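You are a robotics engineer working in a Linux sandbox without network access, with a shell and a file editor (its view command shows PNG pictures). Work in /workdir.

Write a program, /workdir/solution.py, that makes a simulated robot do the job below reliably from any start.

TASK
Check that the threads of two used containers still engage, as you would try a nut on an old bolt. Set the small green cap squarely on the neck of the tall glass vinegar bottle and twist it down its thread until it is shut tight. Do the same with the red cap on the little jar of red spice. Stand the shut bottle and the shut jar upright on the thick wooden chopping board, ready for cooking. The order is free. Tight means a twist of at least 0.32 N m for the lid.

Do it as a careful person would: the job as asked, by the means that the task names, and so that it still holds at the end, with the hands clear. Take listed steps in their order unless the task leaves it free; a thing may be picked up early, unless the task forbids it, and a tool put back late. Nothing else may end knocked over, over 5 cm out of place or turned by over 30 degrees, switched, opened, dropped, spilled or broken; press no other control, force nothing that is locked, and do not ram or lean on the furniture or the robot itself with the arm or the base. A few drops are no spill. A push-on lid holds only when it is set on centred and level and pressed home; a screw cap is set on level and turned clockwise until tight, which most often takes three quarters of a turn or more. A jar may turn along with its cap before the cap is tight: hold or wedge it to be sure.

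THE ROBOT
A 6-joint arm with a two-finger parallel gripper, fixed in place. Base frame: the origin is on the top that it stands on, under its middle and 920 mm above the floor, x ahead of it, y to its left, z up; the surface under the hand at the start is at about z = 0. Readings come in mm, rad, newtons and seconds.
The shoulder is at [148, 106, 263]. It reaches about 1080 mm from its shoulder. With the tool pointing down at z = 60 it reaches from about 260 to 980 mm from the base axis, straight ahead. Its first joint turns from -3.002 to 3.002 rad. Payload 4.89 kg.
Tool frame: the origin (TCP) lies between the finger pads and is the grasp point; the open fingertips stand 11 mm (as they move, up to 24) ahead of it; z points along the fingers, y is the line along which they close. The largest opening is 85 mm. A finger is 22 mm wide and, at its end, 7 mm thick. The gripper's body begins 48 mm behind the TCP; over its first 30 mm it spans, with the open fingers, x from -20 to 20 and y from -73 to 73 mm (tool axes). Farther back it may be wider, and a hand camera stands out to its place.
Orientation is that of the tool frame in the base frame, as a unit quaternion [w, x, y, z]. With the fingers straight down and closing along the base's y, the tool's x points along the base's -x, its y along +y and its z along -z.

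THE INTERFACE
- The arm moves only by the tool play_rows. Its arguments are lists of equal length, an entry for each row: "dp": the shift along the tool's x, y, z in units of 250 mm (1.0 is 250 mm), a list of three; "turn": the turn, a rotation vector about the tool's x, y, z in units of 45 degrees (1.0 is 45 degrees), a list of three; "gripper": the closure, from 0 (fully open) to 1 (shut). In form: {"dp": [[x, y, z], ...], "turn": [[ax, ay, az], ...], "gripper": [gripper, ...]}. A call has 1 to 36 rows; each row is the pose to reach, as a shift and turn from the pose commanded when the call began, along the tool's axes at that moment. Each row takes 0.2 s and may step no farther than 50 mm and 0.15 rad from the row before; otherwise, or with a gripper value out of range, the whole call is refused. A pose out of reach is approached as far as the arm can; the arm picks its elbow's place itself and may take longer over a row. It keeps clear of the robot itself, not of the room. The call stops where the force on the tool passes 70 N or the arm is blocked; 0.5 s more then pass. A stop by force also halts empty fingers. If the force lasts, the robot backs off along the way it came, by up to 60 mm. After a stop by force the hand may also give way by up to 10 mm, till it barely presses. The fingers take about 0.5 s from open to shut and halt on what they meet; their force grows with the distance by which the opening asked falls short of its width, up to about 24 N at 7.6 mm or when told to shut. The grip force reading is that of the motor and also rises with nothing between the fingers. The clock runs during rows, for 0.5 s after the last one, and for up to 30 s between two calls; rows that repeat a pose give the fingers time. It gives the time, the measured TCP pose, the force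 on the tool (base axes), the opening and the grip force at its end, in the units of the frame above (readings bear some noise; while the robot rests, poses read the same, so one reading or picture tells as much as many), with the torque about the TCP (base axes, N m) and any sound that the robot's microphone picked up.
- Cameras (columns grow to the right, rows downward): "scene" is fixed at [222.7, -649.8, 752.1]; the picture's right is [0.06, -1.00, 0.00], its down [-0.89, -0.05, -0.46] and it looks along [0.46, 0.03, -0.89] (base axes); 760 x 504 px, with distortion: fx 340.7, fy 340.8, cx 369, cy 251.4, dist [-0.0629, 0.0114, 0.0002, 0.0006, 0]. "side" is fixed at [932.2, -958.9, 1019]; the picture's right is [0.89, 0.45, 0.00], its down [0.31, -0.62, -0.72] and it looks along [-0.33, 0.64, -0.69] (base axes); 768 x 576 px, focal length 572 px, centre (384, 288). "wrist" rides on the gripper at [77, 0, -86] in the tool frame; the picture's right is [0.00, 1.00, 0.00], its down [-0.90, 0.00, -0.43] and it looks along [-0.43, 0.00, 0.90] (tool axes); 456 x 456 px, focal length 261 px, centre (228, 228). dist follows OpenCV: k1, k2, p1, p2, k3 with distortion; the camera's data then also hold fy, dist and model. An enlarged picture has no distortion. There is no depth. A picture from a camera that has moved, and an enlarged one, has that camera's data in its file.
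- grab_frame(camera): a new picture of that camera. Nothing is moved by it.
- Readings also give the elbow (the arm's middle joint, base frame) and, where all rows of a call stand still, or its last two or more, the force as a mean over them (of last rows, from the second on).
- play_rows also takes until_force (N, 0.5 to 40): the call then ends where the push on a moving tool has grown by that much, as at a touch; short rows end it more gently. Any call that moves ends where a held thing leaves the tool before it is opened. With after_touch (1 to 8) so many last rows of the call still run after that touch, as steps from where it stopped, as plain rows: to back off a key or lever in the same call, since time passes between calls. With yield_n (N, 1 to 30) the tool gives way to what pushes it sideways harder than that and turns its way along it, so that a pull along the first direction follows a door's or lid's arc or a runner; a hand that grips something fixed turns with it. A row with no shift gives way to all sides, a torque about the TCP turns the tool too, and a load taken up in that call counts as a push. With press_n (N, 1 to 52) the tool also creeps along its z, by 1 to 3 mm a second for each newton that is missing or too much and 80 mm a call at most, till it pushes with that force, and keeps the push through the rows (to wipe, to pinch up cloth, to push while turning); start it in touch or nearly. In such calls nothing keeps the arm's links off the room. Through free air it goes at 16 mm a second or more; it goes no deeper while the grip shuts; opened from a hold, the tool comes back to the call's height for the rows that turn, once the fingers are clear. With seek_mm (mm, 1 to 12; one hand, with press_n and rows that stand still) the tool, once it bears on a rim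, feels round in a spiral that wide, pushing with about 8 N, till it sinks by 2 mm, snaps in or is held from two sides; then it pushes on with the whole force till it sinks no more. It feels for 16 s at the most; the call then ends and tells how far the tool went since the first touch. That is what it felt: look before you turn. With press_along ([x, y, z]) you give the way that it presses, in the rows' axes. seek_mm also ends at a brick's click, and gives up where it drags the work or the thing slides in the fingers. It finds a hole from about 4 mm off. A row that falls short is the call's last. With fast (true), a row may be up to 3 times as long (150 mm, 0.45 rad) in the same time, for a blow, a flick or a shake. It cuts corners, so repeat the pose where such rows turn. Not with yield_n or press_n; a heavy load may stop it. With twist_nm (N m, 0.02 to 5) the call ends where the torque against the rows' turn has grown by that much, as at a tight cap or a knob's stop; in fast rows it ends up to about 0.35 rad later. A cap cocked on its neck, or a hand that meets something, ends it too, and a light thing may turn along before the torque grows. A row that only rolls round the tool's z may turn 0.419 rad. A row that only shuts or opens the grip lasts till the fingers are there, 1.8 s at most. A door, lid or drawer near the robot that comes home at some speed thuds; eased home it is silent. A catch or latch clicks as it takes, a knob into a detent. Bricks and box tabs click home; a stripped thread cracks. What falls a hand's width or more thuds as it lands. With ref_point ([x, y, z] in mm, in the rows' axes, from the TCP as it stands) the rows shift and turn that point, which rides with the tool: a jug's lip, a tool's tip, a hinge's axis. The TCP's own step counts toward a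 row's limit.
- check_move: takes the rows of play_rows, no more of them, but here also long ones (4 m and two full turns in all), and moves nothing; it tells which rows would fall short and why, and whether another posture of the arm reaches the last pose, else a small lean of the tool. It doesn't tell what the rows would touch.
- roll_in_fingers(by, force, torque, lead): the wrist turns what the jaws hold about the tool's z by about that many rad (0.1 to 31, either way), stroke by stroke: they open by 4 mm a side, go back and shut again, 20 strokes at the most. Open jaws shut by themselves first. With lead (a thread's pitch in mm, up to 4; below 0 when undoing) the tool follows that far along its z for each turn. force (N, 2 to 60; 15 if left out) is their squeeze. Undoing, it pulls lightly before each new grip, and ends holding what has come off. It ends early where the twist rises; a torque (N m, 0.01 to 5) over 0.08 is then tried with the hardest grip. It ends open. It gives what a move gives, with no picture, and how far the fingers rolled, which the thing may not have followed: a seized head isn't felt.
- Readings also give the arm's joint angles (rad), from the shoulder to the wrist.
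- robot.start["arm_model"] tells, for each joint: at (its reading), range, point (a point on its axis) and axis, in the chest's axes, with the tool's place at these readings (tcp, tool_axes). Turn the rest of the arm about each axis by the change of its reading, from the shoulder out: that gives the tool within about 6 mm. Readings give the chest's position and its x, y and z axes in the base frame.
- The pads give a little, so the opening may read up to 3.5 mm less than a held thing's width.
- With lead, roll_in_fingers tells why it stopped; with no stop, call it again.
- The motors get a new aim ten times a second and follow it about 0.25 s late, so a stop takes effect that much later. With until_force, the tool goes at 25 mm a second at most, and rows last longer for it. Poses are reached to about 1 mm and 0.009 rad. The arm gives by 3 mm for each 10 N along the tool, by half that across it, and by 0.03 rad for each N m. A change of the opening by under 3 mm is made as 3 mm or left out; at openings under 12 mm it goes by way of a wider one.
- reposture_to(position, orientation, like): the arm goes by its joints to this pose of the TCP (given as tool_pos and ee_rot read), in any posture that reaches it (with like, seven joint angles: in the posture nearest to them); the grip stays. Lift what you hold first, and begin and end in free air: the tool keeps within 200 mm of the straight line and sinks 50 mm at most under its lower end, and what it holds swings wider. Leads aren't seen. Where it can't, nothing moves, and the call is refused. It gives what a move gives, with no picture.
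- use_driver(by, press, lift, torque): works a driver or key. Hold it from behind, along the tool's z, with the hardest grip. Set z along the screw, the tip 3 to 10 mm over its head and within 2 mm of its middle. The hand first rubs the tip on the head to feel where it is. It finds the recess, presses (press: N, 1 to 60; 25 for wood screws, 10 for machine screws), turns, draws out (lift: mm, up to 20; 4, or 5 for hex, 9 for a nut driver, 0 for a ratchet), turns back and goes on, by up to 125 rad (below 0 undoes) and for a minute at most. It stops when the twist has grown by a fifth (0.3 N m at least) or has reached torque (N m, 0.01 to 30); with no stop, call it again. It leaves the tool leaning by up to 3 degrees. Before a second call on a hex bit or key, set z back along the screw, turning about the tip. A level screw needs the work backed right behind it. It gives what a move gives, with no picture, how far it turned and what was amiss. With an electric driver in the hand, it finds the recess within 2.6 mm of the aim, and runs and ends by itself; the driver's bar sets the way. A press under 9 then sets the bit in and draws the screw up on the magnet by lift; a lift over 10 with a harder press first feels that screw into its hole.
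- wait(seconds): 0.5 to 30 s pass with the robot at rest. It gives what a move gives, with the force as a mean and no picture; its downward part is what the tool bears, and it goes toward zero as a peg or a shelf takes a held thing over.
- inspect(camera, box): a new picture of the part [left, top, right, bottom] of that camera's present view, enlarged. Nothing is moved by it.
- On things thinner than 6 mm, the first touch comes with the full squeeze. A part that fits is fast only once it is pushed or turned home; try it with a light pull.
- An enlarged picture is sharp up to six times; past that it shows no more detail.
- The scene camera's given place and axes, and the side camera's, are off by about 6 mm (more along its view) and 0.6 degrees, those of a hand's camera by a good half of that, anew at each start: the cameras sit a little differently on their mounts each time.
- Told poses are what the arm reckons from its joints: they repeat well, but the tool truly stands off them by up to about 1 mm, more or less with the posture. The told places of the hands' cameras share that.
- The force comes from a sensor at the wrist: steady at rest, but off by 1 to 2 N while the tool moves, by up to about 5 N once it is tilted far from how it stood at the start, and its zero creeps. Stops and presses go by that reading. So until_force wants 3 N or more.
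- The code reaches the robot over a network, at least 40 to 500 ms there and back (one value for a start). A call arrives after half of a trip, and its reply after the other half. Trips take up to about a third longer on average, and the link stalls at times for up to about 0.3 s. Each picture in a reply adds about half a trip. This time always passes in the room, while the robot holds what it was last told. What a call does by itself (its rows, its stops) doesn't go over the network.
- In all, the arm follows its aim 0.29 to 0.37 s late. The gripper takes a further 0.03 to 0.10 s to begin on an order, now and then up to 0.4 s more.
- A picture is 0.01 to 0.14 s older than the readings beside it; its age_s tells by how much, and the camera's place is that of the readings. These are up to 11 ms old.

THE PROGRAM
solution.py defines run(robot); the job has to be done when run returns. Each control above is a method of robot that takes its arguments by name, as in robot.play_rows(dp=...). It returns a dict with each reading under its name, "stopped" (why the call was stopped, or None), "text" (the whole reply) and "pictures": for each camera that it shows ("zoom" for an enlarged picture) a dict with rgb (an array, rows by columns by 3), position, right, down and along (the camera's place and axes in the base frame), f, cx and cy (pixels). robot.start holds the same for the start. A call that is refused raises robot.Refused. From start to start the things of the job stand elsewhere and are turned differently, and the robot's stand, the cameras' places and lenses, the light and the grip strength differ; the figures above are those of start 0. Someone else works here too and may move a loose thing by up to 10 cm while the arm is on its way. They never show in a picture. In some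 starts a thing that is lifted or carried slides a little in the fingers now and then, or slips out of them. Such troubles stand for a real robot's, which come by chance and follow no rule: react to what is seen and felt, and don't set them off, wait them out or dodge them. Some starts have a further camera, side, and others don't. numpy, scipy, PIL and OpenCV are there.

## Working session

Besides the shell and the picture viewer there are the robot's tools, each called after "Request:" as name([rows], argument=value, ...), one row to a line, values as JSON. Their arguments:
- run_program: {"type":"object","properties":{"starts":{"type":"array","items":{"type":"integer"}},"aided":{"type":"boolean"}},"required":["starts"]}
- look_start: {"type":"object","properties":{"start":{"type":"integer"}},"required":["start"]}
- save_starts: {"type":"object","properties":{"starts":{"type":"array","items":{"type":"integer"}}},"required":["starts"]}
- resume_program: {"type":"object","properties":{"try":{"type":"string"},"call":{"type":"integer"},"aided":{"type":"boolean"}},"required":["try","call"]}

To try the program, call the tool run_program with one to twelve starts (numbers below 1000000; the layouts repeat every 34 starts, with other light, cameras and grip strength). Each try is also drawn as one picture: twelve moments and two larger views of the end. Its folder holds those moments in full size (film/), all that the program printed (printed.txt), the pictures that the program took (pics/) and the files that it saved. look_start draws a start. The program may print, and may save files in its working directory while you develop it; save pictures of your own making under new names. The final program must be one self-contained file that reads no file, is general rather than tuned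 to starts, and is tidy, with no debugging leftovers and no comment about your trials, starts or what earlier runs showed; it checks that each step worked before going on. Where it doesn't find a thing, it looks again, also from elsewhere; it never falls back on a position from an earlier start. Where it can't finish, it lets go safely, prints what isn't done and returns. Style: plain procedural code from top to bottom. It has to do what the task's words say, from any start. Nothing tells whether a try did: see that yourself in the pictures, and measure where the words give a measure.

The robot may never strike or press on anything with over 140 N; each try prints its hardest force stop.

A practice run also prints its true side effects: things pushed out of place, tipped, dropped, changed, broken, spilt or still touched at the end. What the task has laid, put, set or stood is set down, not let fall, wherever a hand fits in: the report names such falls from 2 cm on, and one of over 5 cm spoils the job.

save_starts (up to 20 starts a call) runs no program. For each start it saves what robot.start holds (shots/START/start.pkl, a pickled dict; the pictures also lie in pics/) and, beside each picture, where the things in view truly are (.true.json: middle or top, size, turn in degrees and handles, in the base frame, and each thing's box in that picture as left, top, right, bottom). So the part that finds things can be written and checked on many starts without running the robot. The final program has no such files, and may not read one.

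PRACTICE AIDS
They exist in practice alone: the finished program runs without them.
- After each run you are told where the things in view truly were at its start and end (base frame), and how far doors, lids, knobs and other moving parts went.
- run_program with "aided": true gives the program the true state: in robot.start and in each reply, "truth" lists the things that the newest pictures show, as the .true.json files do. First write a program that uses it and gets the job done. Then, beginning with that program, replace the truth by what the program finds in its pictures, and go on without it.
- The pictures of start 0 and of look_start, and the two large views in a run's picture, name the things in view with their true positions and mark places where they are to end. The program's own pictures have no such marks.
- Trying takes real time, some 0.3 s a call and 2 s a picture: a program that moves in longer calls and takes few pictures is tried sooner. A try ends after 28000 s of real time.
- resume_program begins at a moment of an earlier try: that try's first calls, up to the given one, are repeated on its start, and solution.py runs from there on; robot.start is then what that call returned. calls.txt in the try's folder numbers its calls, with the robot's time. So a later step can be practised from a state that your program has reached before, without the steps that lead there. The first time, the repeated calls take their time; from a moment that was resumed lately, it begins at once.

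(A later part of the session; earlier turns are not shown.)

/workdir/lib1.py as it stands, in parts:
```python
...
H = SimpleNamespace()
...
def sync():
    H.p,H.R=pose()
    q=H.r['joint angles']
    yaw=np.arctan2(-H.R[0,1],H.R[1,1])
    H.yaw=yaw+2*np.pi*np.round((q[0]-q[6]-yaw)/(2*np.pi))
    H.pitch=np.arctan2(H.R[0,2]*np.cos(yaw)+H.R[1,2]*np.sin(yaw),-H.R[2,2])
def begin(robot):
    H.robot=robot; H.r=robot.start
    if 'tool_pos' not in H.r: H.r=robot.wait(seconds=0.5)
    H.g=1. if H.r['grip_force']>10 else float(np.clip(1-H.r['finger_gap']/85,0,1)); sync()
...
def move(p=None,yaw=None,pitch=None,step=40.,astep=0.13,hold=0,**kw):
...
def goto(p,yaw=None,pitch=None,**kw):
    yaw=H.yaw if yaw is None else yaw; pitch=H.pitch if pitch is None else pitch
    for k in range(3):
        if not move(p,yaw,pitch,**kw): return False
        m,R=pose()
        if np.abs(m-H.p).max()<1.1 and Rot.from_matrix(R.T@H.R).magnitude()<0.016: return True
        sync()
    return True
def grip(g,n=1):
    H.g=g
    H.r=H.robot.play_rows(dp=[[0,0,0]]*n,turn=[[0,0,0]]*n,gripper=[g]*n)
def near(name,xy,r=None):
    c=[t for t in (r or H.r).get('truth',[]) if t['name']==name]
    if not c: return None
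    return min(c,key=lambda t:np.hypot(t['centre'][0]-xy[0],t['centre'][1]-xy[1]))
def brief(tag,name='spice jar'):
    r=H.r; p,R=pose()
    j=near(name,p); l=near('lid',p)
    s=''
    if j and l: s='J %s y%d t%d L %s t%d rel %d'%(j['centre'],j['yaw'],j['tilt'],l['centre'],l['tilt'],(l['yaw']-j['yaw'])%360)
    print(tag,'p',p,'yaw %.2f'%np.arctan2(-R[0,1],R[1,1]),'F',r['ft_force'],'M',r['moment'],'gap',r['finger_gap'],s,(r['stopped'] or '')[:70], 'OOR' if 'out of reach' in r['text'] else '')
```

View /workdir/v/a.jpg

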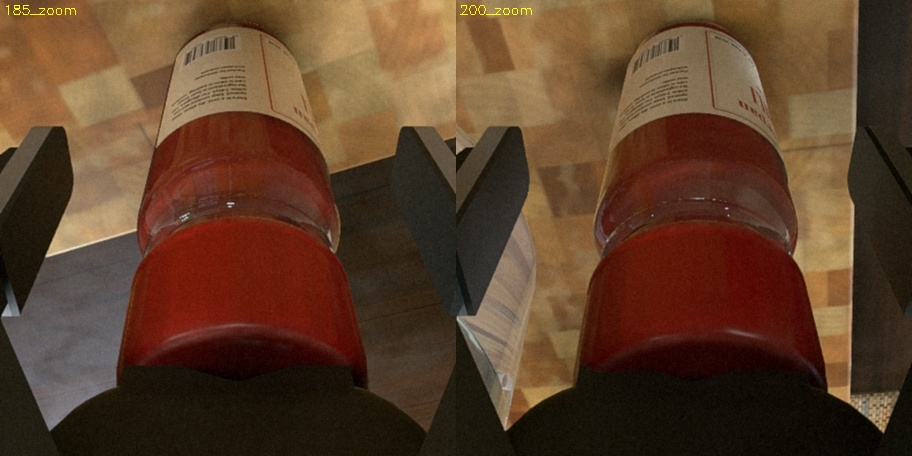

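```bash
cd /workdir; cat lib1.py > solution.py; cat >> solution.py <<'E'
def carry(z,to,z2):
    t=near('spice jar',H.p)['centre']; H.g=0.2
    goto([t[0],t[1],z+160],0,0); goto([t[0],t[1],z+105]); grip(1); move([t[0],t[1],155]); brief('lift')
    move([*to,155],step=25); brief('over');move([*to,z2+112]); move([*to,z2+95],step=2,until_force=4); brief('set'); grip(0)
def run(robot):
    begin(robot); H.g=0.0
    move(H.p+[0,0,70])
    xy=[730,-240]
    carry(40,xy,2)
    goto([*xy,130],0.6,0); goto([*xy,70]); move([*xy,45],step=2,until_force=5); brief('touch')
    for n in (20,35,52):
        move(hold=5,press_n=n); brief('press%d'%n)
        for i in range(3):
            move(yaw=H.yaw-0.12,astep=0.04,press_n=n); brief('  roll')
    move(H.p+[0,0,110]); sync(); brief('free')
    robot.grab_frame(camera='wrist')
E
```

```text
(no output)
```

Request:
resume_program(try="runs/011_start9", call=172, aided=true)

```text
start 9: the program ran to its end; ended at 369 s after 26 calls; force stops 0; side effects: none; picture: runs/012_start9/film.png
truly, at the start (base frame, mm): vinegar bottle middle [708.0, -61.0, 117.0], turned 69.0 degrees; spice jar middle [497.0, 81.0, 50.0], turned 126.0 degrees; chopping board middle [422.0, -410.0, 20.0], turned 180.0 degrees
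truly, at the end (base frame, mm): vinegar bottle middle [708.0, -61.0, 117.0], turned 69.0 degrees; spice jar middle [734.0, -243.0, 52.0], turned 65.0 degrees; chopping board middle [422.0, -410.0, 20.0], turned 180.0 degrees; lid middle [734.0, -243.0, 97.0], turned -141.0 degrees; peeled potato middle [574.0, -300.0, 63.0], turned -161.0 degrees; lid middle [780.0, -50.0, 9.0], turned 180.0 degrees; woven placemat middle [852.0, -391.0, 1.0], its own corners [[1047.0, -151.0, 1.0], [657.0, -151.0, 1.0], [657.0, -631.0, 1.0], [1047.0, -631.0, 1.0]], 100% lying open; glass water bowl middle [432.0, -410.0, 83.0], turned 180.0 degrees
.01 F [0.6, -0.7, -0.2] M [0.1, 0.1, 0.0] gap 38.5 J [730.0, -241.0, 52.0] y126 t0 L [730.0, -241.0, 97.0] t0 rel 154 stopped in row 6: the force on the tool changed by as much as was aske 
touch p [ 730.3 -240.6   57.6] yaw 0.60 F [0.2, -0.8, 1.0] M [0.12, 0.01, 0.01] gap 85.3 J [730.0, -240.0, 52.0] y126 t0 L [730.0, -240.0, 97.0] t0 rel 154 stopped in row 9: the force on the tool changed by as much as was aske 
press20 p [ 731.7 -241.1   56.6] yaw 0.60 F [-0.6, 1.0, 20.0] M [0.09, 0.0, 0.01] gap 85.3 J [731.0, -241.0, 52.0] y126 t1 L [731.0, -241.0, 96.0] t1 rel 154  
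  roll p [ 731.8 -241.    56.5] yaw 0.49 F [0.0, -0.6, 19.2] M [0.19, -0.05, 0.06] gap 85.3 J [731.0, -241.0, 52.0] y120 t0 L [731.0, -240.0, 96.0] t0 rel 154  
  roll p [ 732.  -241.1   56.5] yaw 0.37 F [1.2, 0.0, 19.5] M [0.1, 0.08, 0.05] gap 85.3 J [731.0, -240.0, 52.0] y113 t0 L [732.0, -240.0, 96.0] t0 rel 154  
  roll p [ 732.1 -241.3   56.4] yaw 0.24 F [0.1, -0.3, 23.3] M [0.13, -0.07, 0.06] gap 85.3 J [732.0, -241.0, 51.0] y106 t0 L [732.0, -241.0, 96.0] t0 rel 154  
press35 p [ 733.3 -242.    56. ] yaw 0.24 F [0.4, 0.0, 33.1] M [0.22, 0.0, 0.04] gap 85.3 J [732.0, -241.0, 51.0] y106 t0 L [732.0, -241.0, 96.0] t1 rel 154  
  roll p [ 734.1 -242.6   55.8] yaw 0.13 F [-0.2, 0.8, 33.8] M [0.11, -0.07, 0.08] gap 85.3 J [733.0, -242.0, 51.0] y99 t1 L [733.0, -242.0, 96.0] t1 rel 154  
  roll p [ 734.2 -242.5   55.8] yaw 0.01 F [-0.6, -0.9, 35.7] M [0.17, -0.04, 0.09] gap 85.3 J [733.0, -241.0, 51.0] y92 t1 L [734.0, -241.0, 96.0] t1 rel 154  
  roll p [ 733.9 -242.9   55.8] yaw -0.11 F [0.8, -0.4, 35.7] M [0.16, 0.01, 0.09] gap 85.3 J [733.0, -242.0, 51.0] y86 t0 L [733.0, -242.0, 96.0] t0 rel 154  
press52 p [ 735.2 -243.5   55.6] yaw -0.11 F [-1.3, -0.6, 51.2] M [0.18, -0.05, 0.02] gap 85.3 J [734.0, -242.0, 51.0] y86 t1 L [734.0, -242.0, 96.0] t1 rel 154  
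  roll p [ 735.6 -243.2   55.7] yaw -0.23 F [0.1, -0.2, 50.9] M [0.15, -0.04, 0.12] gap 85.3 J [735.0, -242.0, 51.0] y79 t0 L [735.0, -242.0, 96.0] t0 rel 154  
  roll p [ 736.1 -243.4   55.6] yaw -0.35 F [1.0, -0.8, 52.0] M [0.03, 0.09, 0.12] gap 85.3 J [735.0, -242.0, 51.0] y72 t0 L [735.0, -242.0, 96.0] t0 rel 154  
  roll p [ 735.6 -244.4   55.6] yaw -0.47 F [1.2, -2.5, 52.8] M [0.11, 0.1, 0.11] gap 85.3 J [735.0, -243.0, 51.0] y65 t0 L [735.0, -243.0, 96.0] t0 rel 154  
free p [ 729.8 -240.2  139.1] yaw -0.48 F [-0.1, -0.6, -0.8] M [0.08, -0.03, 0.0] gap 85.3 J [734.0, -243.0, 52.0] y65 t0 L [734.0, -243.0, 97.0] t0 rel 154
```

```bash
cd /workdir; ./last 170 | head -12; wc -l runs/011_start9/calls.txt; tail -3 runs/011_start9/calls.txt; grep -n -E 'grab|inspect' runs/011_start9/calls.txt | tr '\n' ' '
```

```text
runs/012_start9
lift p [ 384.8 -255.1  155.7] yaw -0.01 F [0.4, -0.5, -2.6] M [0.07, 0.05, -0.01] gap 38.5 J [384, -255, 100] y126 t0 L [384, -255, 145] t0 rel 154  
over p [ 730.8 -240.5  153.9] yaw -0.01 F [-0.2, -0.7, -2.2] M [0.09, -0.04, 0] gap 38.5 J [730, -240, 99] y126 t0 L [730, -240, 143] t0 rel 154  
set p [ 730.7 -241.1  107.3] yaw -0.01 F [0.6, -0.7, -0.2] M [0.1, 0.1, 0] gap 38.5 J [730, -241, 52] y126 t0 L [730, -241, 97] t0 rel 154 stopped in row 6: the force on 
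touch p [ 730.3 -240.6   57.6] yaw 0.60 F [0.2, -0.8, 1] M [0.12, 0.01, 0.01] gap 85.3 J [730, -240, 52] y126 t0 L [730, -240, 97] t0 rel 154 stopped in row 9: the force 
press20 p [ 731.7 -241.1   56.6] yaw 0.60 F [-0.6, 1, 20] M [0.09, 0, 0.01] gap 85.3 J [731, -241, 52] y126 t1 L [731, -241, 96] t1 rel 154  
  roll p [ 731.8 -241.    56.5] yaw 0.49 F [0, -0.6, 19.2] M [0.19, -0.05, 0.06] gap 85.3 J [731, -241, 52] y120 t0 L [731, -240, 96] t0 rel 154  
  roll p [ 732.  -241.1   56.5] yaw 0.37 F [1.2, 0, 19.5] M [0.1, 0.08, 0.05] gap 85.3 J [731, -240, 52] y113 t0 L [732, -240, 96] t0 rel 154  
  roll p [ 732.1 -241.3   56.4] yaw 0.24 F [0.1, -0.3, 23.3] M [0.13, -0.07, 0.06] gap 85.3 J [732, -241, 51] y106 t0 L [732, -241, 96] t0 rel 154  
press35 p [ 733.3 -242.    56. ] yaw 0.24 F [0.4, 0, 33.1] M [0.22, 0, 0.04] gap 85.3 J [732, -241, 51] y106 t0 L [732, -241, 96] t1 rel 154  
  roll p [ 734.1 -242.6   55.8] yaw 0.13 F [-0.2, 0.8, 33.8] M [0.11, -0.07, 0.08] gap 85.3 J [733, -242, 51] y99 t1 L [733, -242, 96] t1 rel 154  
  roll p [ 734.2 -242.5   55.8] yaw 0.01 F [-0.6, -0.9, 35.7] M [0.17, -0.04, 0.09] gap 85.3 J [733, -241, 51] y92 t1 L [734, -241, 96] t1 rel 154  
172 runs/011_start9/calls.txt
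170 317.6 s play_rows
171 319.2 s play_rows
172 320.6 s play_rows
28:28 45.1 s grab_frame 32:32 52.6 s inspect 39:39 66.3 s inspect 66:66 124.7 s inspect 95:95 183.4 s grab_frame 146:146 277.5 s inspect 159:159 300.4 s inspect 
```

```bash
cd /workdir; cat lib1.py > solution.py; cat >> solution.py <<'E'
def run(robot):
    begin(robot); H.g=0.0
    move(H.p+[0,0,70])
    t=near('spice jar',H.p)['centre']; H.g=0.2; z=40
    goto([t[0],t[1],z+160],1.57,0); goto([t[0],t[1],z+105]); grip(1); move([t[0],t[1],155]); brief('lift')
    to=[380,-160]
    move([*to,155],step=25); brief('over');move([*to,112]); move([*to,95],step=2,until_force=4); brief('set')
    move(H.p+[0,0,1]); move(H.p+[0,-25,0],step=1.5,until_force=3); brief('wall'); 
    move(H.p+[0,0,-5],step=1,until_force=3); brief('set'); grip(0)
    xy=H.p[:2].copy()
    goto([*xy,80],2.0,0); move([*xy,45],step=2,until_force=5); brief('touch')
    for k in range(12):
        move(H.p-[0,0,3],hold=1); brief('down')
        if H.r['ft_force'][2]>54: break
    for k in range(6):
        move(H.p-[0,1,0],hold=1); brief('side')
        if H.r['ft_force'][1]>12: break
    for i in range(8):
        move(yaw=H.yaw-0.1,astep=0.033); brief('  roll')
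        if H.r['stopped']: break
    move(H.p+[0,0,110]); sync(); brief('free')
    print(H.r['truth'])
E
```

```text
(no output)
```

Request:
resume_program(try="runs/011_start9", call=172, aided=true)

```text
start 9: the program ran to its end; ended at 381 s after 33 calls; force stops 0; side effects: none; picture: runs/013_start9/film.png
truly, at the start (base frame, mm): vinegar bottle middle [708.0, -61.0, 117.0], turned 69.0 degrees; spice jar middle [497.0, 81.0, 50.0], turned 126.0 degrees; chopping board middle [422.0, -410.0, 20.0], turned 180.0 degrees
truly, at the end (base frame, mm): vinegar bottle middle [708.0, -61.0, 117.0], turned 69.0 degrees; spice jar middle [387.0, -173.0, 50.0], turned 93.0 degrees; chopping board middle [422.0, -410.0, 20.0], turned -180.0 degrees; lid middle [387.0, -173.0, 95.0], turned -123.0 degrees; peeled potato middle [569.0, -290.0, 63.0], turned -162.0 degrees; glass water bowl middle [432.0, -410.0, 83.0], turned -180.0 degrees; potato middle [84.0, -325.0, 72.0], turned 136.0 degrees; potato middle [95.0, -398.0, 88.0], turned -85.0 degrees; potato middle [11.0, -311.0, 34.0], turned -175.0 degrees; large glass bowl middle [16.0, -358.0, 59.0], turned 180.0 degrees; potato middle [43.0, -425.0, 77.0], turned 123.0 degrees; potato middle [-6.0, -347.0, 83.0], turned -88.0 degrees; potato middle [18.0, -380.0, 34.0], turned 171.0 degrees; lid middle [780.0, -50.0, 9.0], turned 180.0 degrees
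0.0, 0.31, 0.46] gap 84.8 J [386.0, -174.0, 50.0] y99 t1 L [385.0, -174.0, 94.0] t1 rel 149  
  roll p [ 384.5 -175.9   54.3] yaw 1.32 F [7.3, 11.3, 58.6] M [-0.07, 0.41, 0.45] gap 84.8 J [386.0, -174.0, 50.0] y96 t1 L [385.0, -174.0, 94.0] t1 rel 147  
  roll p [ 384.4 -175.9   54.3] yaw 1.22 F [8.5, 13.9, 58.5] M [-0.18, 0.44, 0.41] gap 84.8 J [386.0, -174.0, 50.0] y93 t1 L [386.0, -174.0, 94.0] t1 rel 144  
free p [ 380.6 -174.8  144.4] yaw 1.20 F [0.0, -0.8, -1.1] M [0.11, 0.0, 0.0] gap 84.8 J [387.0, -173.0, 50.0] y93 t0 L [387.0, -173.0, 95.0] t0 rel 144  
[{'name': 'vinegar bottle', 'centre': [708.0, -61.0, 117.0], 'size': [66.0, 66.0, 233.0], 'yaw': 69.0, 'tilt': 0, 'foot_top_z': [0.0, 233.0]}, {'name': 'spice jar', 'centre': [387.0, -173.0, 50.0], 'size': [43.0, 43.0, 100.0], 'yaw': 93.0, 'tilt': 0, 'foot_top_z': [0.0, 100.0]}, {'name': 'chopping board', 'centre': [422.0, -410.0, 20.0], 'size': [440.0, 429.0, 40.0], 'yaw': -180.0, 'tilt': 0, 'foot_top_z': [0.0, 40.0]}, {'name': 'lid', 'centre': [387.0, -173.0, 95.0], 'size': [39.0, 39.0, 18.0], 'yaw': -123.0, 'tilt': 0, 'foot_top_z': [86.0, 104.0]}, {'name': 'peeled potato', 'centre': [569.0, -290.0, 63.0], 'size': [108.0, 54.0, 47.0], 'yaw': -162.0, 'tilt': 25, 'foot_top_z': [29.0, 96.0]}, {'name': 'glass water bowl', 'centre': [432.0, -410.0, 83.0], 'size': [195.0, 195.0, 86.0], 'yaw': -180.0, 'tilt': 0, 'foot_top_z': [40.0, 126.0]}, {'name': 'potato', 'centre': [84.0, -325.0, 72.0], 'size': [105.0, 62.0, 56.0], 'yaw': 136.0, 'tilt': 17, 'foot_top_z': [34.0, 109.0]}, {'name': 'potato', 'centre': [95.0, -398.0, 88.0], 'size': [82.0, 54.0, 50.0], 'yaw': -85.0, 'tilt': 24, 'foot_top_z': [49.0, 128.0]}, {'name': 'potato', 'centre': [11.0, -311.0, 34.0], 'size': [123.0, 62.0, 54.0], 'yaw': -175.0, 'tilt': 4, 'foot_top_z':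 [3.0, 64.0]}, {'name': 'large glass bowl', 'centre': [16.0, -358.0, 59.0], 'size': [276.0, 276.0, 114.0], 'yaw': 180.0, 'tilt': 0, 'foot_top_z': [1.0, 117.0]}, {'name': 'potato', 'centre': [43.0, -425.0, 77.0], 'size': [90.0, 66.0, 58.0], 'yaw': 123.0, 'tilt': 5, 'foot_top_z': [46.0, 109.0]}, {'name': 'potato', 'centre': [-6.0, -347.0, 83.0], 'size': [89.0, 61.0, 56.0], 'yaw': -88.0, 'tilt': 16, 'foot_top_z': [42.0, 124.0]}, {'name': 'potato', 'centre': [18.0, -380.0, 34.0], 'size': [97.0, 62.0, 55.0], 'yaw': 171.0, 'tilt': 26, 'foot_top_z': [-5.0, 73.0]}, {'name': 'lid', 'centre': [780.0, -50.0, 9.0], 'size': [32.0, 32.0, 18.0], 'yaw': 180.0, 'tilt': 0, 'foot_top_z': [0.0, 18.0]}]
```

```bash
cd /workdir; ./last 150 | head -26
```

```text
runs/013_start9
lift p [ 383.3 -254.4  154.8] yaw 1.56 F [-0.2, -1.2, -2.6] M [0.18, -0.03, 0] gap 39.3 J [383, -254, 100] y126 t0 L [383, -254, 144] t0 rel 154  
over p [ 380.  -160.3  155.3] yaw 1.56 F [0, -0.9, -2.4] M [0.12, -0.01, 0] gap 39.3 J [380, -160, 100] y126 t0 L [380, -160, 145] t0 rel 154  
set p [ 379.9 -160.2  105.2] yaw 1.56 F [0.4, -0.4, 0.4] M [0.09, 0.06, -0.01] gap 39.3 J [380, -160, 50] y126 t0 L [380, -160, 95] t0 rel 154 stopped
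wall p [ 380.6 -174.2  106.3] yaw 1.56 F [0.5, 0.8, -1.8] M [0.25, 0.06, 0] gap 39.3 J [381, -174, 51] y126 t1 L [381, -174, 96] t1 rel 154 stopped in
set p [ 380.9 -173.9  105.5] yaw 1.56 F [0.2, -0.2, 0.2] M [0.17, -0.05, 0] gap 39.3 J [381, -174, 50] y126 t0 L [381, -174, 95] t0 rel 154 stopped in
touch p [ 380.2 -174.4   55.4] yaw 2.00 F [0.2, -0.6, 0.2] M [0.05, 0.05, 0.01] gap 84.8 J [381, -174, 50] y126 t0 L [381, -174, 95] t0 rel 154 stoppe
down p [ 380.7 -174.8   55.3] yaw 2.00 F [-0.9, -0.6, 7.8] M [0.14, 0.04, 0.01] gap 84.8 J [381, -174, 50] y126 t0 L [381, -174, 95] t0 rel 154  
down p [ 380.9 -174.8   55. ] yaw 2.00 F [-1.8, -0.1, 17.5] M [0.07, -0.03, 0.01] gap 84.8 J [381, -174, 50] y126 t0 L [381, -174, 95] t0 rel 154  
down p [ 381.2 -175.    54.9] yaw 2.00 F [-2.9, -0.1, 23.7] M [0.16, -0.08, 0] gap 84.8 J [381, -174, 50] y126 t0 L [381, -174, 95] t0 rel 154  
down p [ 381.4 -175.2   54.6] yaw 2.00 F [-3.6, 1, 31.9] M [0.15, -0.04, 0.01] gap 84.8 J [381, -174, 50] y126 t0 L [381, -174, 94] t0 rel 154  
down p [ 381.7 -175.4   54.4] yaw 2.00 F [-4.7, 2.8, 41.5] M [0.1, -0.02, 0] gap 84.8 J [381, -174, 50] y126 t0 L [382, -174, 94] t0 rel 154  
down p [ 381.7 -175.5   54.3] yaw 2.00 F [-3.9, 3.5, 50.4] M [0.13, 0.01, -0.01] gap 84.8 J [381, -174, 50] y126 t0 L [382, -174, 94] t0 rel 154  
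down p [ 381.8 -175.6   54.2] yaw 2.00 F [-4.4, 5, 59.4] M [0.13, 0.04, 0] gap 84.8 J [381, -174, 50] y126 t0 L [382, -174, 94] t0 rel 154  
side p [ 381.9 -175.9   54.4] yaw 2.00 F [-3.5, 8.3, 60.2] M [0.04, 0.02, 0.01] gap 84.8 J [381, -174, 50] y126 t0 L [382, -174, 94] t0 rel 154  
side p [ 382.1 -176.2   54.4] yaw 2.00 F [-4, 12.4, 60.5] M [-0.07, 0.04, 0] gap 84.8 J [382, -174, 50] y126 t0 L [382, -174, 94] t0 rel 154  
  roll p [ 382.6 -176.2   54.3] yaw 1.92 F [0, 11.6, 58.2] M [-0.01, 0.06, 0.19] gap 84.8 J [383, -174, 50] y122 t1 L [383, -174, 94] t1 rel 154  
  roll p [ 383.3 -176.4   54.3] yaw 1.81 F [3, 12.3, 59.9] M [-0.11, 0.12, 0.21] gap 84.8 J [384, -174, 50] y116 t1 L [384, -174, 94] t1 rel 154  
  roll p [ 384.  -176.4   54.5] yaw 1.71 F [3.9, 10.9, 58.2] M [-0.07, 0.2, 0.19] gap 84.8 J [385, -174, 50] y111 t1 L [384, -174, 94] t1 rel 153  
  roll p [ 384.3 -176.9   54.6] yaw 1.61 F [6.7, 9.4, 58] M [0.07, 0.26, 0.25] gap 84.8 J [385, -174, 50] y105 t1 L [385, -175, 95] t1 rel 154  
  roll p [ 384.5 -176.3   54.3] yaw 1.51 F [7.3, 9.2, 56.5] M [-0.03, 0.35, 0.49] gap 84.8 J [386, -174, 50] y102 t1 L [385, -174, 94] t1 rel 152  
  roll p [ 384.5 -176.2   54.3] yaw 1.42 F [7, 10.4, 58.3] M [0, 0.31, 0.46] gap 84.8 J [386, -174, 50] y99 t1 L [385, -174, 94] t1 rel 149  
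  roll p [ 384.5 -175.9   54.3] yaw 1.32 F [7.3, 11.3, 58.6] M [-0.07, 0.41, 0.45] gap 84.8 J [386, -174, 50] y96 t1 L [385, -174, 94] t1 rel 147  
  roll p [ 384.4 -175.9   54.3] yaw 1.22 F [8.5, 13.9, 58.5] M [-0.18, 0.44, 0.41] gap 84.8 J [386, -174, 50] y93 t1 L [386, -174, 94] t1 rel 144  
free p [ 380.6 -174.8  144.4] yaw 1.20 F [0, -0.8, -1.1] M [0.11, 0, 0] gap 84.8 J [387, -173, 50] y93 t0 L [387, -173, 95] t0 rel 144  
[{'vinegar bottle', [708, -61, 117], 'size': [66, 66, 233], 'yaw': 69, 'tilt': 0, 'ftz': [0, 233]}, {'name': 'spice jar', 'centre': [387, -173, 50], '
```

```bash
cd /workdir; sed -i "s/def brief(tag,name='spice jar'):/def brief(tag,name=None):\n    name=name or getattr(H,'name','spice jar')/" lib1.py; cat lib1.py > solution.py; cat >> solution.py <<'E'
def run(robot):
    begin(robot); H.g=0.35; H.name='vinegar bottle'
    goto([730,-100,330],-1.57,0); robot.grab_frame(camera='wrist')
    goto([730,-100,60]); goto([730,-100,26]); grip(1); brief('grip')
    move([730,-100,290]); xy=[755,40]
    goto([*xy,290],2.6); robot.grab_frame(camera='wrist'); goto([*xy,265]); brief('over')
    move([*xy,235],step=2,until_force=4); brief('touch')
    move(hold=4,press_n=8); brief('press')
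    for i in range(10):
        ok=move(yaw=H.yaw-0.5,astep=0.1,press_n=8,twist_nm=0.08); brief(' roll')
        if not ok: break
    grip(0); move(H.p+[0,0,40]); sync(); goto([*xy,280],1.5,0)
    goto([*xy,205]); move([*xy,170],step=2,until_force=5); brief('touch')
    for k in range(12):
        move(H.p-[0,0,3 if k else 12],hold=1); brief('down')
        if H.r['ft_force'][2]>54: break
    for i in range(24):
        move(yaw=H.yaw-0.05,astep=0.025); brief('  roll')
        if H.r['stopped']: break
    for i in range(12):
        move(yaw=H.yaw+0.05,astep=0.025); brief('  undo')
        if H.r['stopped']: break
    move(H.p+[0,0,110]); sync(); brief('free')
E
cat > lastb <<'E'
#!/bin/bash
./last 400 | sed -E 's/ +/ /g; s/gap [0-9.]+ //; s/stopped in row/ST/' | cut -c1-${1:-150}
E
chmod +x lastb
```

```text
(no output)
```

Request:
run_program(starts=[32], aided=true)

```text
start 32: the program ran to its end; ended at 110 s after 70 calls; force stops 0; side effects: none; picture: runs/014_start32/film.png
truly, at the start (base frame, mm): vinegar bottle middle [755.0, 40.0, 117.0], turned -102.0 degrees; spice jar middle [547.0, -58.0, 50.0], turned -90.0 degrees; chopping board middle [372.0, -460.0, 20.0], turned 180.0 degrees
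truly, at the end (base frame, mm): vinegar bottle middle [757.0, 40.0, 117.0], turned -148.0 degrees; spice jar middle [547.0, -58.0, 50.0], turned -90.0 degrees; chopping board middle [372.0, -460.0, 20.0], turned 180.0 degrees; lid middle [757.0, 40.0, 228.0], turned 96.0 degrees; lid middle [480.0, -100.0, 9.0], turned 180.0 degrees
39.8 186.4] yaw 0.42 F [0.5, -0.5, 56.3] M [-0.14, 0.3, 0.71] gap 85.2 J [757.0, 40.0, 117.0] y-144 t0 L [757.0, 40.0, 227.0] t0 rel 214  
  roll p [759.9  39.9 186.4] yaw 0.37 F [-2.0, -1.0, 56.9] M [-0.06, 0.22, 0.56] gap 85.2 J [757.0, 40.0, 117.0] y-147 t0 L [757.0, 40.0, 227.0] t0 rel 215  
  roll p [759.9  39.9 186.4] yaw 0.33 F [-2.2, -1.0, 56.9] M [0.0, 0.22, 0.57] gap 85.2 J [757.0, 40.0, 117.0] y-149 t0 L [757.0, 40.0, 227.0] t0 rel 214  
  undo p [759.9  40.  186.5] yaw 0.35 F [-1.5, -0.8, 56.8] M [0.01, 0.28, -0.27] gap 85.2 J [757.0, 40.0, 117.0] y-149 t0 L [757.0, 40.0, 227.0] t0 rel 215  
  undo p [759.8  40.  186.5] yaw 0.39 F [-1.5, -0.4, 57.0] M [0.01, 0.27, -0.39] gap 85.2 J [757.0, 40.0, 117.0] y-149 t0 L [757.0, 40.0, 227.0] t0 rel 218  
  undo p [759.9  39.8 186.5] yaw 0.44 F [-2.2, 1.4, 57.5] M [-0.02, 0.27, -0.4] gap 85.2 J [757.0, 40.0, 117.0] y-149 t0 L [757.0, 40.0, 227.0] t0 rel 220  
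  undo p [759.8  40.  186.5] yaw 0.49 F [-2.6, 1.1, 56.9] M [-0.04, 0.21, -0.37] gap 85.2 J [757.0, 40.0, 117.0] y-149 t0 L [757.0, 40.0, 228.0] t0 rel 223  
  undo p [759.8  40.  186.6] yaw 0.54 F [-2.5, 1.0, 57.4] M [0.03, 0.25, -0.34] gap 85.2 J [757.0, 40.0, 117.0] y-149 t0 L [757.0, 40.0, 228.0] t0 rel 226  
  undo p [759.8  40.1 186.6] yaw 0.59 F [-2.7, 1.2, 57.6] M [-0.02, 0.24, -0.32] gap 85.2 J [757.0, 40.0, 117.0] y-148 t0 L [757.0, 40.0, 228.0] t0 rel 228  
  undo p [759.5  40.  186.6] yaw 0.64 F [-0.3, 2.0, 56.7] M [-0.11, 0.34, -0.27] gap 85.2 J [757.0, 40.0, 117.0] y-148 t0 L [757.0, 40.0, 228.0] t0 rel 230  
  undo p [759.5  40.1 186.6] yaw 0.70 F [-0.7, 1.9, 56.6] M [-0.08, 0.32, -0.25] gap 85.2 J [757.0, 40.0, 117.0] y-148 t0 L [757.0, 40.0, 228.0] t0 rel 233  
  undo p [759.6  40.1 186.9] yaw 0.75 F [-2.8, 0.6, 57.3] M [0.05, 0.29, -0.21] gap 85.2 J [757.0, 40.0, 117.0] y-148 t0 L [757.0, 40.0, 228.0] t0 rel 236  
  undo p [759.6  40.3 186.9] yaw 0.79 F [-2.9, 1.3, 57.6] M [-0.06, 0.29, -0.18] gap 85.2 J [757.0, 40.0, 117.0] y-148 t0 L [757.0, 40.0, 228.0] t0 rel 239  
  undo p [759.6  40.3 186.9] yaw 0.85 F [-3.3, 0.4, 57.1] M [0.05, 0.24, -0.15] gap 85.2 J [757.0, 40.0, 117.0] y-148 t0 L [757.0, 40.0, 228.0] t0 rel 242  
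  undo p [759.5  40.3 187. ] yaw 0.90 F [-2.4, 1.2, 56.7] M [-0.08, 0.29, -0.12] gap 85.2 J [757.0, 40.0, 117.0] y-148 t0 L [757.0, 40.0, 228.0] t0 rel 244  
free p [754.7  40.5 267.6] yaw 0.90 F [0.2, -0.1, -0.2] M [0.01, 0.05, -0.02] gap 85.2 J [757.0, 40.0, 117.0] y-148 t0 L [757.0, 40.0, 228.0] t0 rel 244
```

```bash
cd /workdir; ./lastb | head -48
```

```text
runs/014_start32
grip p [729.8 -99.6 25.8] yaw -1.57 F [0.2, 0.2, 0.4] M [-0.03, 0.03, 0.01] J [755, 40, 117] y-102 t0 L [730, -100, 9] t0 rel 282 
over p [754.5 40.9 264.8] yaw 2.60 F [0, 0, 0.1] M [0.01, -0.01, 0.01] J [755, 40, 117] y-102 t0 L [754, 42, 249] t0 rel 153 
touch p [755. 40.7 258.1] yaw 2.60 F [0.3, 0.4, 1] M [-0.02, 0.05, 0.01] J [755, 40, 117] y-102 t0 L [754, 42, 242] t0 rel 153 ST 6: the force on the 
press p [755.1 40.7 257.9] yaw 2.60 F [-0.7, 0.6, 8.3] M [-0.05, 0.05, 0] J [755, 40, 117] y-102 t0 L [754, 42, 242] t0 rel 153 
 roll p [754.7 40. 246.7] yaw 2.11 F [0.8, -0.6, 1.8] M [-0.05, 0.06, 0.03] J [755, 41, 117] y-102 t0 L [754, 42, 231] t0 rel 125 
 roll p [754.7 39.7 246.4] yaw 1.60 F [-0.3, -0.8, 6.6] M [-0.01, 0.17, 0.04] J [755, 41, 117] y-102 t0 L [755, 42, 230] t0 rel 96 
 roll p [754.7 40.2 246.3] yaw 1.10 F [-1.8, -0.5, 7.5] M [0.2, 0.41, 0.02] J [755, 42, 117] y-102 t0 L [755, 42, 230] t0 rel 67 
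 roll p [754.4 40.7 246.2] yaw 0.60 F [-2.1, -0.4, 9.7] M [0.3, 0.32, 0.02] J [755, 42, 117] y-102 t0 L [756, 43, 230] t1 rel 38 
 roll p [754.5 40.8 245.9] yaw 0.10 F [-1.4, 1.2, 6.9] M [0.46, 0.17, 0.03] J [756, 42, 117] y-102 t0 L [756, 42, 229] t1 rel 10 
 roll p [755.6 41.3 245.3] yaw -0.40 F [-0.7, 1.3, 8.5] M [0.28, -0.1, 0.02] J [756, 41, 117] y-102 t1 L [757, 42, 229] t1 rel 341 
 roll p [755.7 41.2 245. ] yaw -0.90 F [-0.5, 0.7, 7.7] M [0.09, -0.22, 0.02] J [756, 41, 117] y-102 t0 L [757, 41, 229] t1 rel 312 
 roll p [755.6 41.2 244.5] yaw -1.40 F [-0.5, 0.6, 7.4] M [0.04, -0.14, 0.04] J [756, 41, 117] y-102 t0 L [756, 40, 228] t0 rel 284 
 roll p [755.9 40.2 244.3] yaw -1.90 F [0.8, 1, 7.6] M [-0.23, -0.2, 0.02] J [755, 40, 117] y-102 t0 L [756, 40, 228] t1 rel 254 
 roll p [756.2 39.8 244.2] yaw -2.34 F [1.2, -0.7, 0.9] M [-0.06, -0.03, -0.02] J [756, 39, 117] y-111 t0 L [755, 39, 228] t0 rel 237 ST 5: the torque
touch p [755.3 40.3 187.5] yaw 1.50 F [-0.6, 0.2, 1.3] M [-0.03, -0.02, 0] J [756, 39, 117] y-111 t0 L [756, 39, 228] t0 rel 238 ST 12: the force on t
down p [756.3 40. 187.4] yaw 1.50 F [-2.7, 1.2, 23.2] M [-0.09, -0.08, 0] J [756, 39, 117] y-111 t0 L [756, 39, 228] t0 rel 238 
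down p [756.9 40.3 187.2] yaw 1.50 F [-3.3, 0.1, 27.9] M [-0.04, -0.05, -0.01] J [756, 39, 117] y-110 t0 L [757, 39, 228] t0 rel 237 
down p [757.1 40.2 187.2] yaw 1.50 F [-4, 0.4, 33.8] M [-0.06, -0.06, -0.01] J [756, 39, 117] y-111 t0 L [757, 39, 228] t0 rel 238 
down p [757.8 40.1 187.2] yaw 1.50 F [-4.6, 0.8, 39.4] M [-0.12, 0.02, -0.02] J [757, 39, 117] y-111 t0 L [757, 39, 228] t0 rel 238 
down p [757.8 39.8 187.1] yaw 1.50 F [-5.5, 1.7, 45.2] M [-0.16, -0.01, -0.02] J [757, 39, 117] y-110 t0 L [757, 39, 228] t0 rel 237 
down p [757.9 40.1 187. ] yaw 1.50 F [-6.1, 1, 51.3] M [-0.18, 0.05, -0.02] J [757, 39, 117] y-111 t0 L [757, 39, 228] t0 rel 238 
down p [758.4 40.1 186.9] yaw 1.50 F [-7.3, 0.4, 57.6] M [-0.08, 0.05, -0.02] J [757, 39, 117] y-111 t1 L [758, 39, 228] t0 rel 238 
 roll p [758.2 40.2 186.9] yaw 1.46 F [-6.9, -0.2, 57.4] M [-0.05, 0.07, 0.14] J [757, 39, 117] y-111 t0 L [758, 39, 228] t0 rel 235 
 roll p [758.6 40.6 186.9] yaw 1.41 F [-7, 0.5, 57.7] M [-0.11, 0.14, 0.12] J [757, 40, 117] y-111 t0 L [758, 40, 228] t0 rel 233 
 roll p [758.3 40.6 186.8] yaw 1.36 F [-6.8, 0.5, 57.3] M [-0.08, 0.15, 0.15] J [757, 40, 117] y-112 t0 L [757, 40, 228] t0 rel 231 
 roll p [758.3 40.6 186.7] yaw 1.31 F [-6.4, 0.3, 57.7] M [-0.02, 0.15, 0.21] J [757, 40, 117] y-112 t0 L [757, 40, 228] t0 rel 228 
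 roll p [758. 40.4 186.7] yaw 1.26 F [-5.6, 0.7, 57.3] M [-0.04, 0.18, 0.23] J [756, 40, 117] y-113 t0 L [757, 40, 228] t0 rel 227 
 roll p [758.2 40.6 186.7] yaw 1.21 F [-5.9, 0.8, 57] M [-0.02, 0.13, 0.26] J [757, 40, 117] y-113 t0 L [757, 40, 228] t0 rel 224 
 roll p [758.5 40.4 186.6] yaw 1.17 F [-5.6, 1, 57.2] M [-0.07, 0.14, 0.26] J [757, 40, 117] y-114 t0 L [757, 40, 228] t0 rel 222 
 roll p [758.6 40.4 186.6] yaw 1.11 F [-4.6, 3.1, 57.2] M [-0.09, 0.22, 0.27] J [757, 40, 117] y-114 t0 L [757, 40, 228] t0 rel 220 
 roll p [758.9 40.5 186.6] yaw 1.06 F [-4.2, 3.5, 57.1] M [-0.15, 0.19, 0.32] J [757, 40, 117] y-114 t0 L [757, 40, 227] t0 rel 217 
 roll p [758.9 40.8 186.5] yaw 1.01 F [-4.5, 3.5, 57.9] M [-0.16, 0.17, 0.29] J [757, 40, 117] y-115 t0 L [757, 40, 227] t0 rel 215 
 roll p [759.1 41.2 186.4] yaw 0.97 F [-3.1, 2, 57.2] M [-0.16, 0.2, 0.43] J [757, 41, 117] y-117 t0 L [757, 41, 227] t0 rel 215 
 roll p [759.9 40.8 186.6] yaw 0.92 F [-1.6, 4, 56.8] M [-0.21, 0.25, 0.41] J [758, 41, 117] y-119 t0 L [758, 40, 227] t0 rel 214 
 roll p [760.1 40.4 186.6] yaw 0.87 F [0.8, 1.8, 56.9] M [-0.07, 0.3, 0.54] J [759, 40, 117] y-122 t0 L [758, 40, 227] t0 rel 215 
 roll p [760.5 40.2 186.6] yaw 0.83 F [1, 1.3, 56.4] M [-0.11, 0.34, 0.58] J [759, 40, 117] y-124 t0 L [759, 40, 227] t0 rel 215 
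 roll p [760.7 39.8 186.6] yaw 0.77 F [2.2, 1.4, 56.1] M [-0.14, 0.4, 0.53] J [759, 40, 117] y-127 t0 L [759, 40, 227] t0 rel 215 
 roll p [760.4 39.7 186.6] yaw 0.73 F [1, -1.7, 56.2] M [0.06, 0.33, 0.55] J [758, 40, 117] y-129 t0 L [758, 40, 227] t0 rel 215 
 roll p [759.9 39.6 186.4] yaw 0.68 F [0.4, -1.6, 56.5] M [0.04, 0.25, 0.56] J [758, 39, 117] y-132 t0 L [758, 39, 227] t0 rel 215 
 roll p [759.7 39.7 186.4] yaw 0.62 F [0.1, -1.7, 57] M [0.08, 0.3, 0.6] J [757, 39, 117] y-134 t0 L [757, 40, 227] t0 rel 214 
 roll p [759.9 39.9 186.4] yaw 0.57 F [-3.2, 0.5, 57.3] M [0.01, 0.19, 0.51] J [757, 40, 117] y-137 t0 L [757, 40, 227] t0 rel 215 
 roll p [760.1 40. 186.4] yaw 0.52 F [-2, 0.9, 56.3] M [-0.04, 0.23, 0.6] J [758, 40, 117] y-139 t0 L [758, 40, 227] t0 rel 214 
 roll p [759.9 39.9 186.4] yaw 0.48 F [1.1, -0.7, 56.5] M [-0.04, 0.28, 0.65] J [758, 40, 117] y-141 t0 L [757, 40, 227] t0 rel 214 
 roll p [760. 39.8 186.4] yaw 0.42 F [0.5, -0.5, 56.3] M [-0.14, 0.3, 0.71] J [757, 40, 117] y-144 t0 L [757, 40, 227] t0 rel 214 
 roll p [759.9 39.9 186.4] yaw 0.37 F [-2, -1, 56.9] M [-0.06, 0.22, 0.56] J [757, 40, 117] y-147 t0 L [757, 40, 227] t0 rel 215 
 roll p [759.9 39.9 186.4] yaw 0.33 F [-2.2, -1, 56.9] M [0, 0.22, 0.57] J [757, 40, 117] y-149 t0 L [757, 40, 227] t0 rel 214 
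 undo p [759.9 40. 186.5] yaw 0.35 F [-1.5, -0.8, 56.8] M [0.01, 0.28, -0.27] J [757, 40, 117] y-149 t0 L [757, 40, 227] t0 rel 215 
```

```bash
cd /workdir; cat lib1.py > solution.py; cat >> solution.py <<'E'
def run(robot):
    begin(robot); H.g=0.0
    for i in range(14):
        move(yaw=H.yaw-0.05,astep=0.025); brief('  roll')
        if H.r['stopped']: break
    robot.inspect(camera='wrist',box=[0,100,356,456])
    for i in range(16):
        move(yaw=H.yaw+0.08,astep=0.04); brief('  undo')
        if H.r['stopped']: break
    move(H.p+[0,0,110]); sync(); brief('free')
E
```

```text
(no output)
```

Request:
resume_program(try="runs/013_start9", call=204, aided=true)

```text
start 9: the program ran to its end; ended at 410 s after 20 calls; force stops 1, the hardest at 73 N; side effects: none; picture: runs/015_start9/film.png
truly, at the start (base frame, mm): vinegar bottle middle [708.0, -61.0, 117.0], turned 69.0 degrees; spice jar middle [497.0, 81.0, 50.0], turned 126.0 degrees; chopping board middle [422.0, -410.0, 20.0], turned 180.0 degrees
truly, at the end (base frame, mm): vinegar bottle middle [708.0, -61.0, 117.0], turned 69.0 degrees; spice jar middle [386.0, -174.0, 50.0], turned 71.0 degrees; chopping board middle [422.0, -410.0, 20.0], turned -180.0 degrees; lid middle [386.0, -174.0, 95.0], turned -145.0 degrees; peeled potato middle [571.0, -293.0, 63.0], turned -161.0 degrees; glass water bowl middle [432.0, -411.0, 83.0], turned -180.0 degrees; potato middle [84.0, -325.0, 72.0], turned 136.0 degrees; potato middle [95.0, -398.0, 88.0], turned -85.0 degrees; potato middle [11.0, -311.0, 34.0], turned -175.0 degrees; large glass bowl middle [16.0, -358.0, 59.0], turned 180.0 degrees; potato middle [43.0, -425.0, 77.0], turned 123.0 degrees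; potato middle [-6.0, -347.0, 83.0], turned -88.0 degrees; potato middle [18.0, -380.0, 34.0], turned 171.0 degrees; lid middle [780.0, -50.0, 9.0], turned 180.0 degrees
 -175.0, 94.0] t1 rel 144  
  roll p [ 384.9 -176.4   54.3] yaw 0.96 F [8.1, 12.0, 58.1] M [-0.16, 0.07, 0.24] gap 84.8 J [387.0, -174.0, 50.0] y79 t1 L [387.0, -175.0, 94.0] t1 rel 145  
  roll p [ 385.1 -176.3   54.2] yaw 0.92 F [8.1, 11.1, 57.1] M [-0.24, 0.08, 0.24] gap 84.8 J [388.0, -174.0, 50.0] y77 t1 L [387.0, -175.0, 94.0] t1 rel 144  
  roll p [ 385.1 -176.6   54.3] yaw 0.87 F [7.7, 9.0, 57.4] M [0.01, 0.06, 0.35] gap 84.8 J [388.0, -175.0, 50.0] y74 t1 L [387.0, -175.0, 94.0] t1 rel 145  
  roll p [ 385.3 -176.4   54.3] yaw 0.82 F [7.9, 13.4, 57.0] M [-0.23, 0.07, 0.44] gap 84.8 J [388.0, -174.0, 50.0] y72 t1 L [388.0, -175.0, 94.0] t1 rel 144  
  roll p [ 385.2 -176.3   54.3] yaw 0.77 F [9.4, 12.3, 57.3] M [-0.11, 0.18, 0.43] gap 84.8 J [388.0, -174.0, 50.0] y69 t1 L [387.0, -175.0, 94.0] t1 rel 144  
  roll p [ 385.3 -176.1   54.3] yaw 0.72 F [9.5, 14.2, 57.2] M [-0.33, 0.15, 0.44] gap 84.8 J [388.0, -174.0, 50.0] y67 t1 L [388.0, -175.0, 94.0] t1 rel 144  
  roll p [ 385.4 -175.9   54.2] yaw 0.67 F [10.2, 14.4, 58.1] M [-0.36, 0.21, 0.41] gap 84.8 J [389.0, -174.0, 50.0] y64 t1 L [388.0, -175.0, 94.0] t1 rel 144  
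  roll p [ 385.4 -175.9   54.2] yaw 0.62 F [10.5, 13.6, 57.4] M [-0.26, 0.22, 0.42] gap 84.8 J [389.0, -174.0, 50.0] y61 t1 L [388.0, -175.0, 94.0] t1 rel 144  
  roll p [ 385.5 -175.8   54.2] yaw 0.57 F [10.0, 12.9, 57.8] M [-0.21, 0.18, 0.38] gap 84.8 J [389.0, -174.0, 50.0] y59 t1 L [388.0, -175.0, 94.0] t1 rel 144  
  roll p [ 385.5 -175.8   54.3] yaw 0.52 F [9.8, 13.7, 57.4] M [-0.33, 0.09, 0.36] gap 84.8 J [389.0, -174.0, 50.0] y56 t1 L [388.0, -175.0, 94.0] t1 rel 144  
  undo p [ 384.2 -176.3   54.4] yaw 0.58 F [4.8, 11.1, 60.7] M [0.0, -0.01, -0.09] gap 84.8 J [388.0, -174.0, 50.0] y59 t1 L [387.0, -175.0, 95.0] t1 rel 144  
  undo p [ 383.8 -176.6   54.4] yaw 0.65 F [1.9, 11.9, 60.2] M [-0.11, -0.04, -0.06] gap 84.8 J [387.0, -174.0, 50.0] y64 t1 L [387.0, -176.0, 95.0] t1 rel 144  
  undo p [ 383.2 -176.6   54.3] yaw 0.74 F [-0.7, 9.4, 59.3] M [-0.01, -0.07, -0.09] gap 84.8 J [386.0, -174.0, 50.0] y68 t1 L [386.0, -175.0, 94.0] t1 rel 145  
  undo p [ 382.6 -177.3   55.9] yaw 0.79 F [-0.9, 1.5, 1.0] M [-0.1, -0.06, 0.0] gap 84.8 J [386.0, -174.0, 50.0] y71 t0 L [386.0, -174.0, 95.0] t0 rel 144 stopped in row 2: the force on the tool passed its limit at 73 N (the  
free p [ 383.  -177.4  164.1] yaw 0.79 F [-0.3, -0.8, -1.3] M [0.1, -0.05, -0.02] gap 84.8 J [386.0, -174.0, 50.0] y71 t0 L [386.0, -174.0, 95.0] t0 rel 144
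```

```bash
cd /workdir; ./lastb | head -19
```

```text
runs/015_start9
 roll p [ 384.3 -176. 54.2] yaw 1.17 F [7.1, 13, 58.2] M [-0.14, 0.15, 0.36] J [386, -174, 50] y90 t1 L [386, -174, 94] t1 rel 145 
 roll p [ 384.5 -176. 54.2] yaw 1.12 F [7.1, 13.5, 57.9] M [-0.2, 0.14, 0.32] J [387, -174, 50] y88 t1 L [387, -174, 94] t1 rel 144 
 roll p [ 384.6 -175.9 54.2] yaw 1.07 F [6.2, 12.3, 58.7] M [-0.19, 0.13, 0.24] J [387, -174, 50] y85 t1 L [387, -174, 94] t1 rel 144 
 roll p [ 385.2 -176.1 54.2] yaw 1.01 F [6.5, 11.4, 57.8] M [-0.13, 0.1, 0.26] J [387, -174, 50] y82 t1 L [387, -175, 94] t1 rel 144 
 roll p [ 384.9 -176.4 54.3] yaw 0.96 F [8.1, 12, 58.1] M [-0.16, 0.07, 0.24] J [387, -174, 50] y79 t1 L [387, -175, 94] t1 rel 145 
 roll p [ 385.1 -176.3 54.2] yaw 0.92 F [8.1, 11.1, 57.1] M [-0.24, 0.08, 0.24] J [388, -174, 50] y77 t1 L [387, -175, 94] t1 rel 144 
 roll p [ 385.1 -176.6 54.3] yaw 0.87 F [7.7, 9, 57.4] M [0.01, 0.06, 0.35] J [388, -175, 50] y74 t1 L [387, -175, 94] t1 rel 145 
 roll p [ 385.3 -176.4 54.3] yaw 0.82 F [7.9, 13.4, 57] M [-0.23, 0.07, 0.44] J [388, -174, 50] y72 t1 L [388, -175, 94] t1 rel 144 
 roll p [ 385.2 -176.3 54.3] yaw 0.77 F [9.4, 12.3, 57.3] M [-0.11, 0.18, 0.43] J [388, -174, 50] y69 t1 L [387, -175, 94] t1 rel 144 
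 roll p [ 385.3 -176.1 54.3] yaw 0.72 F [9.5, 14.2, 57.2] M [-0.33, 0.15, 0.44] J [388, -174, 50] y67 t1 L [388, -175, 94] t1 rel 144 
 roll p [ 385.4 -175.9 54.2] yaw 0.67 F [10.2, 14.4, 58.1] M [-0.36, 0.21, 0.41] J [389, -174, 50] y64 t1 L [388, -175, 94] t1 rel 144 
 roll p [ 385.4 -175.9 54.2] yaw 0.62 F [10.5, 13.6, 57.4] M [-0.26, 0.22, 0.42] J [389, -174, 50] y61 t1 L [388, -175, 94] t1 rel 144 
 roll p [ 385.5 -175.8 54.2] yaw 0.57 F [10, 12.9, 57.8] M [-0.21, 0.18, 0.38] J [389, -174, 50] y59 t1 L [388, -175, 94] t1 rel 144 
 roll p [ 385.5 -175.8 54.3] yaw 0.52 F [9.8, 13.7, 57.4] M [-0.33, 0.09, 0.36] J [389, -174, 50] y56 t1 L [388, -175, 94] t1 rel 144 
 undo p [ 384.2 -176.3 54.4] yaw 0.58 F [4.8, 11.1, 60.7] M [0, -0.01, -0.09] J [388, -174, 50] y59 t1 L [387, -175, 95] t1 rel 144 
 undo p [ 383.8 -176.6 54.4] yaw 0.65 F [1.9, 11.9, 60.2] M [-0.11, -0.04, -0.06] J [387, -174, 50] y64 t1 L [387, -176, 95] t1 rel 144 
 undo p [ 383.2 -176.6 54.3] yaw 0.74 F [-0.7, 9.4, 59.3] M [-0.01, -0.07, -0.09] J [386, -174, 50] y68 t1 L [386, -175, 94] t1 rel 145 
 undo p [ 382.6 -177.3 55.9] yaw 0.79 F [-0.9, 1.5, 1] M [-0.1, -0.06, 0] J [386, -174, 50] y71 t0 L [386, -174, 95] t0 rel 144 ST 2: the force on the
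```

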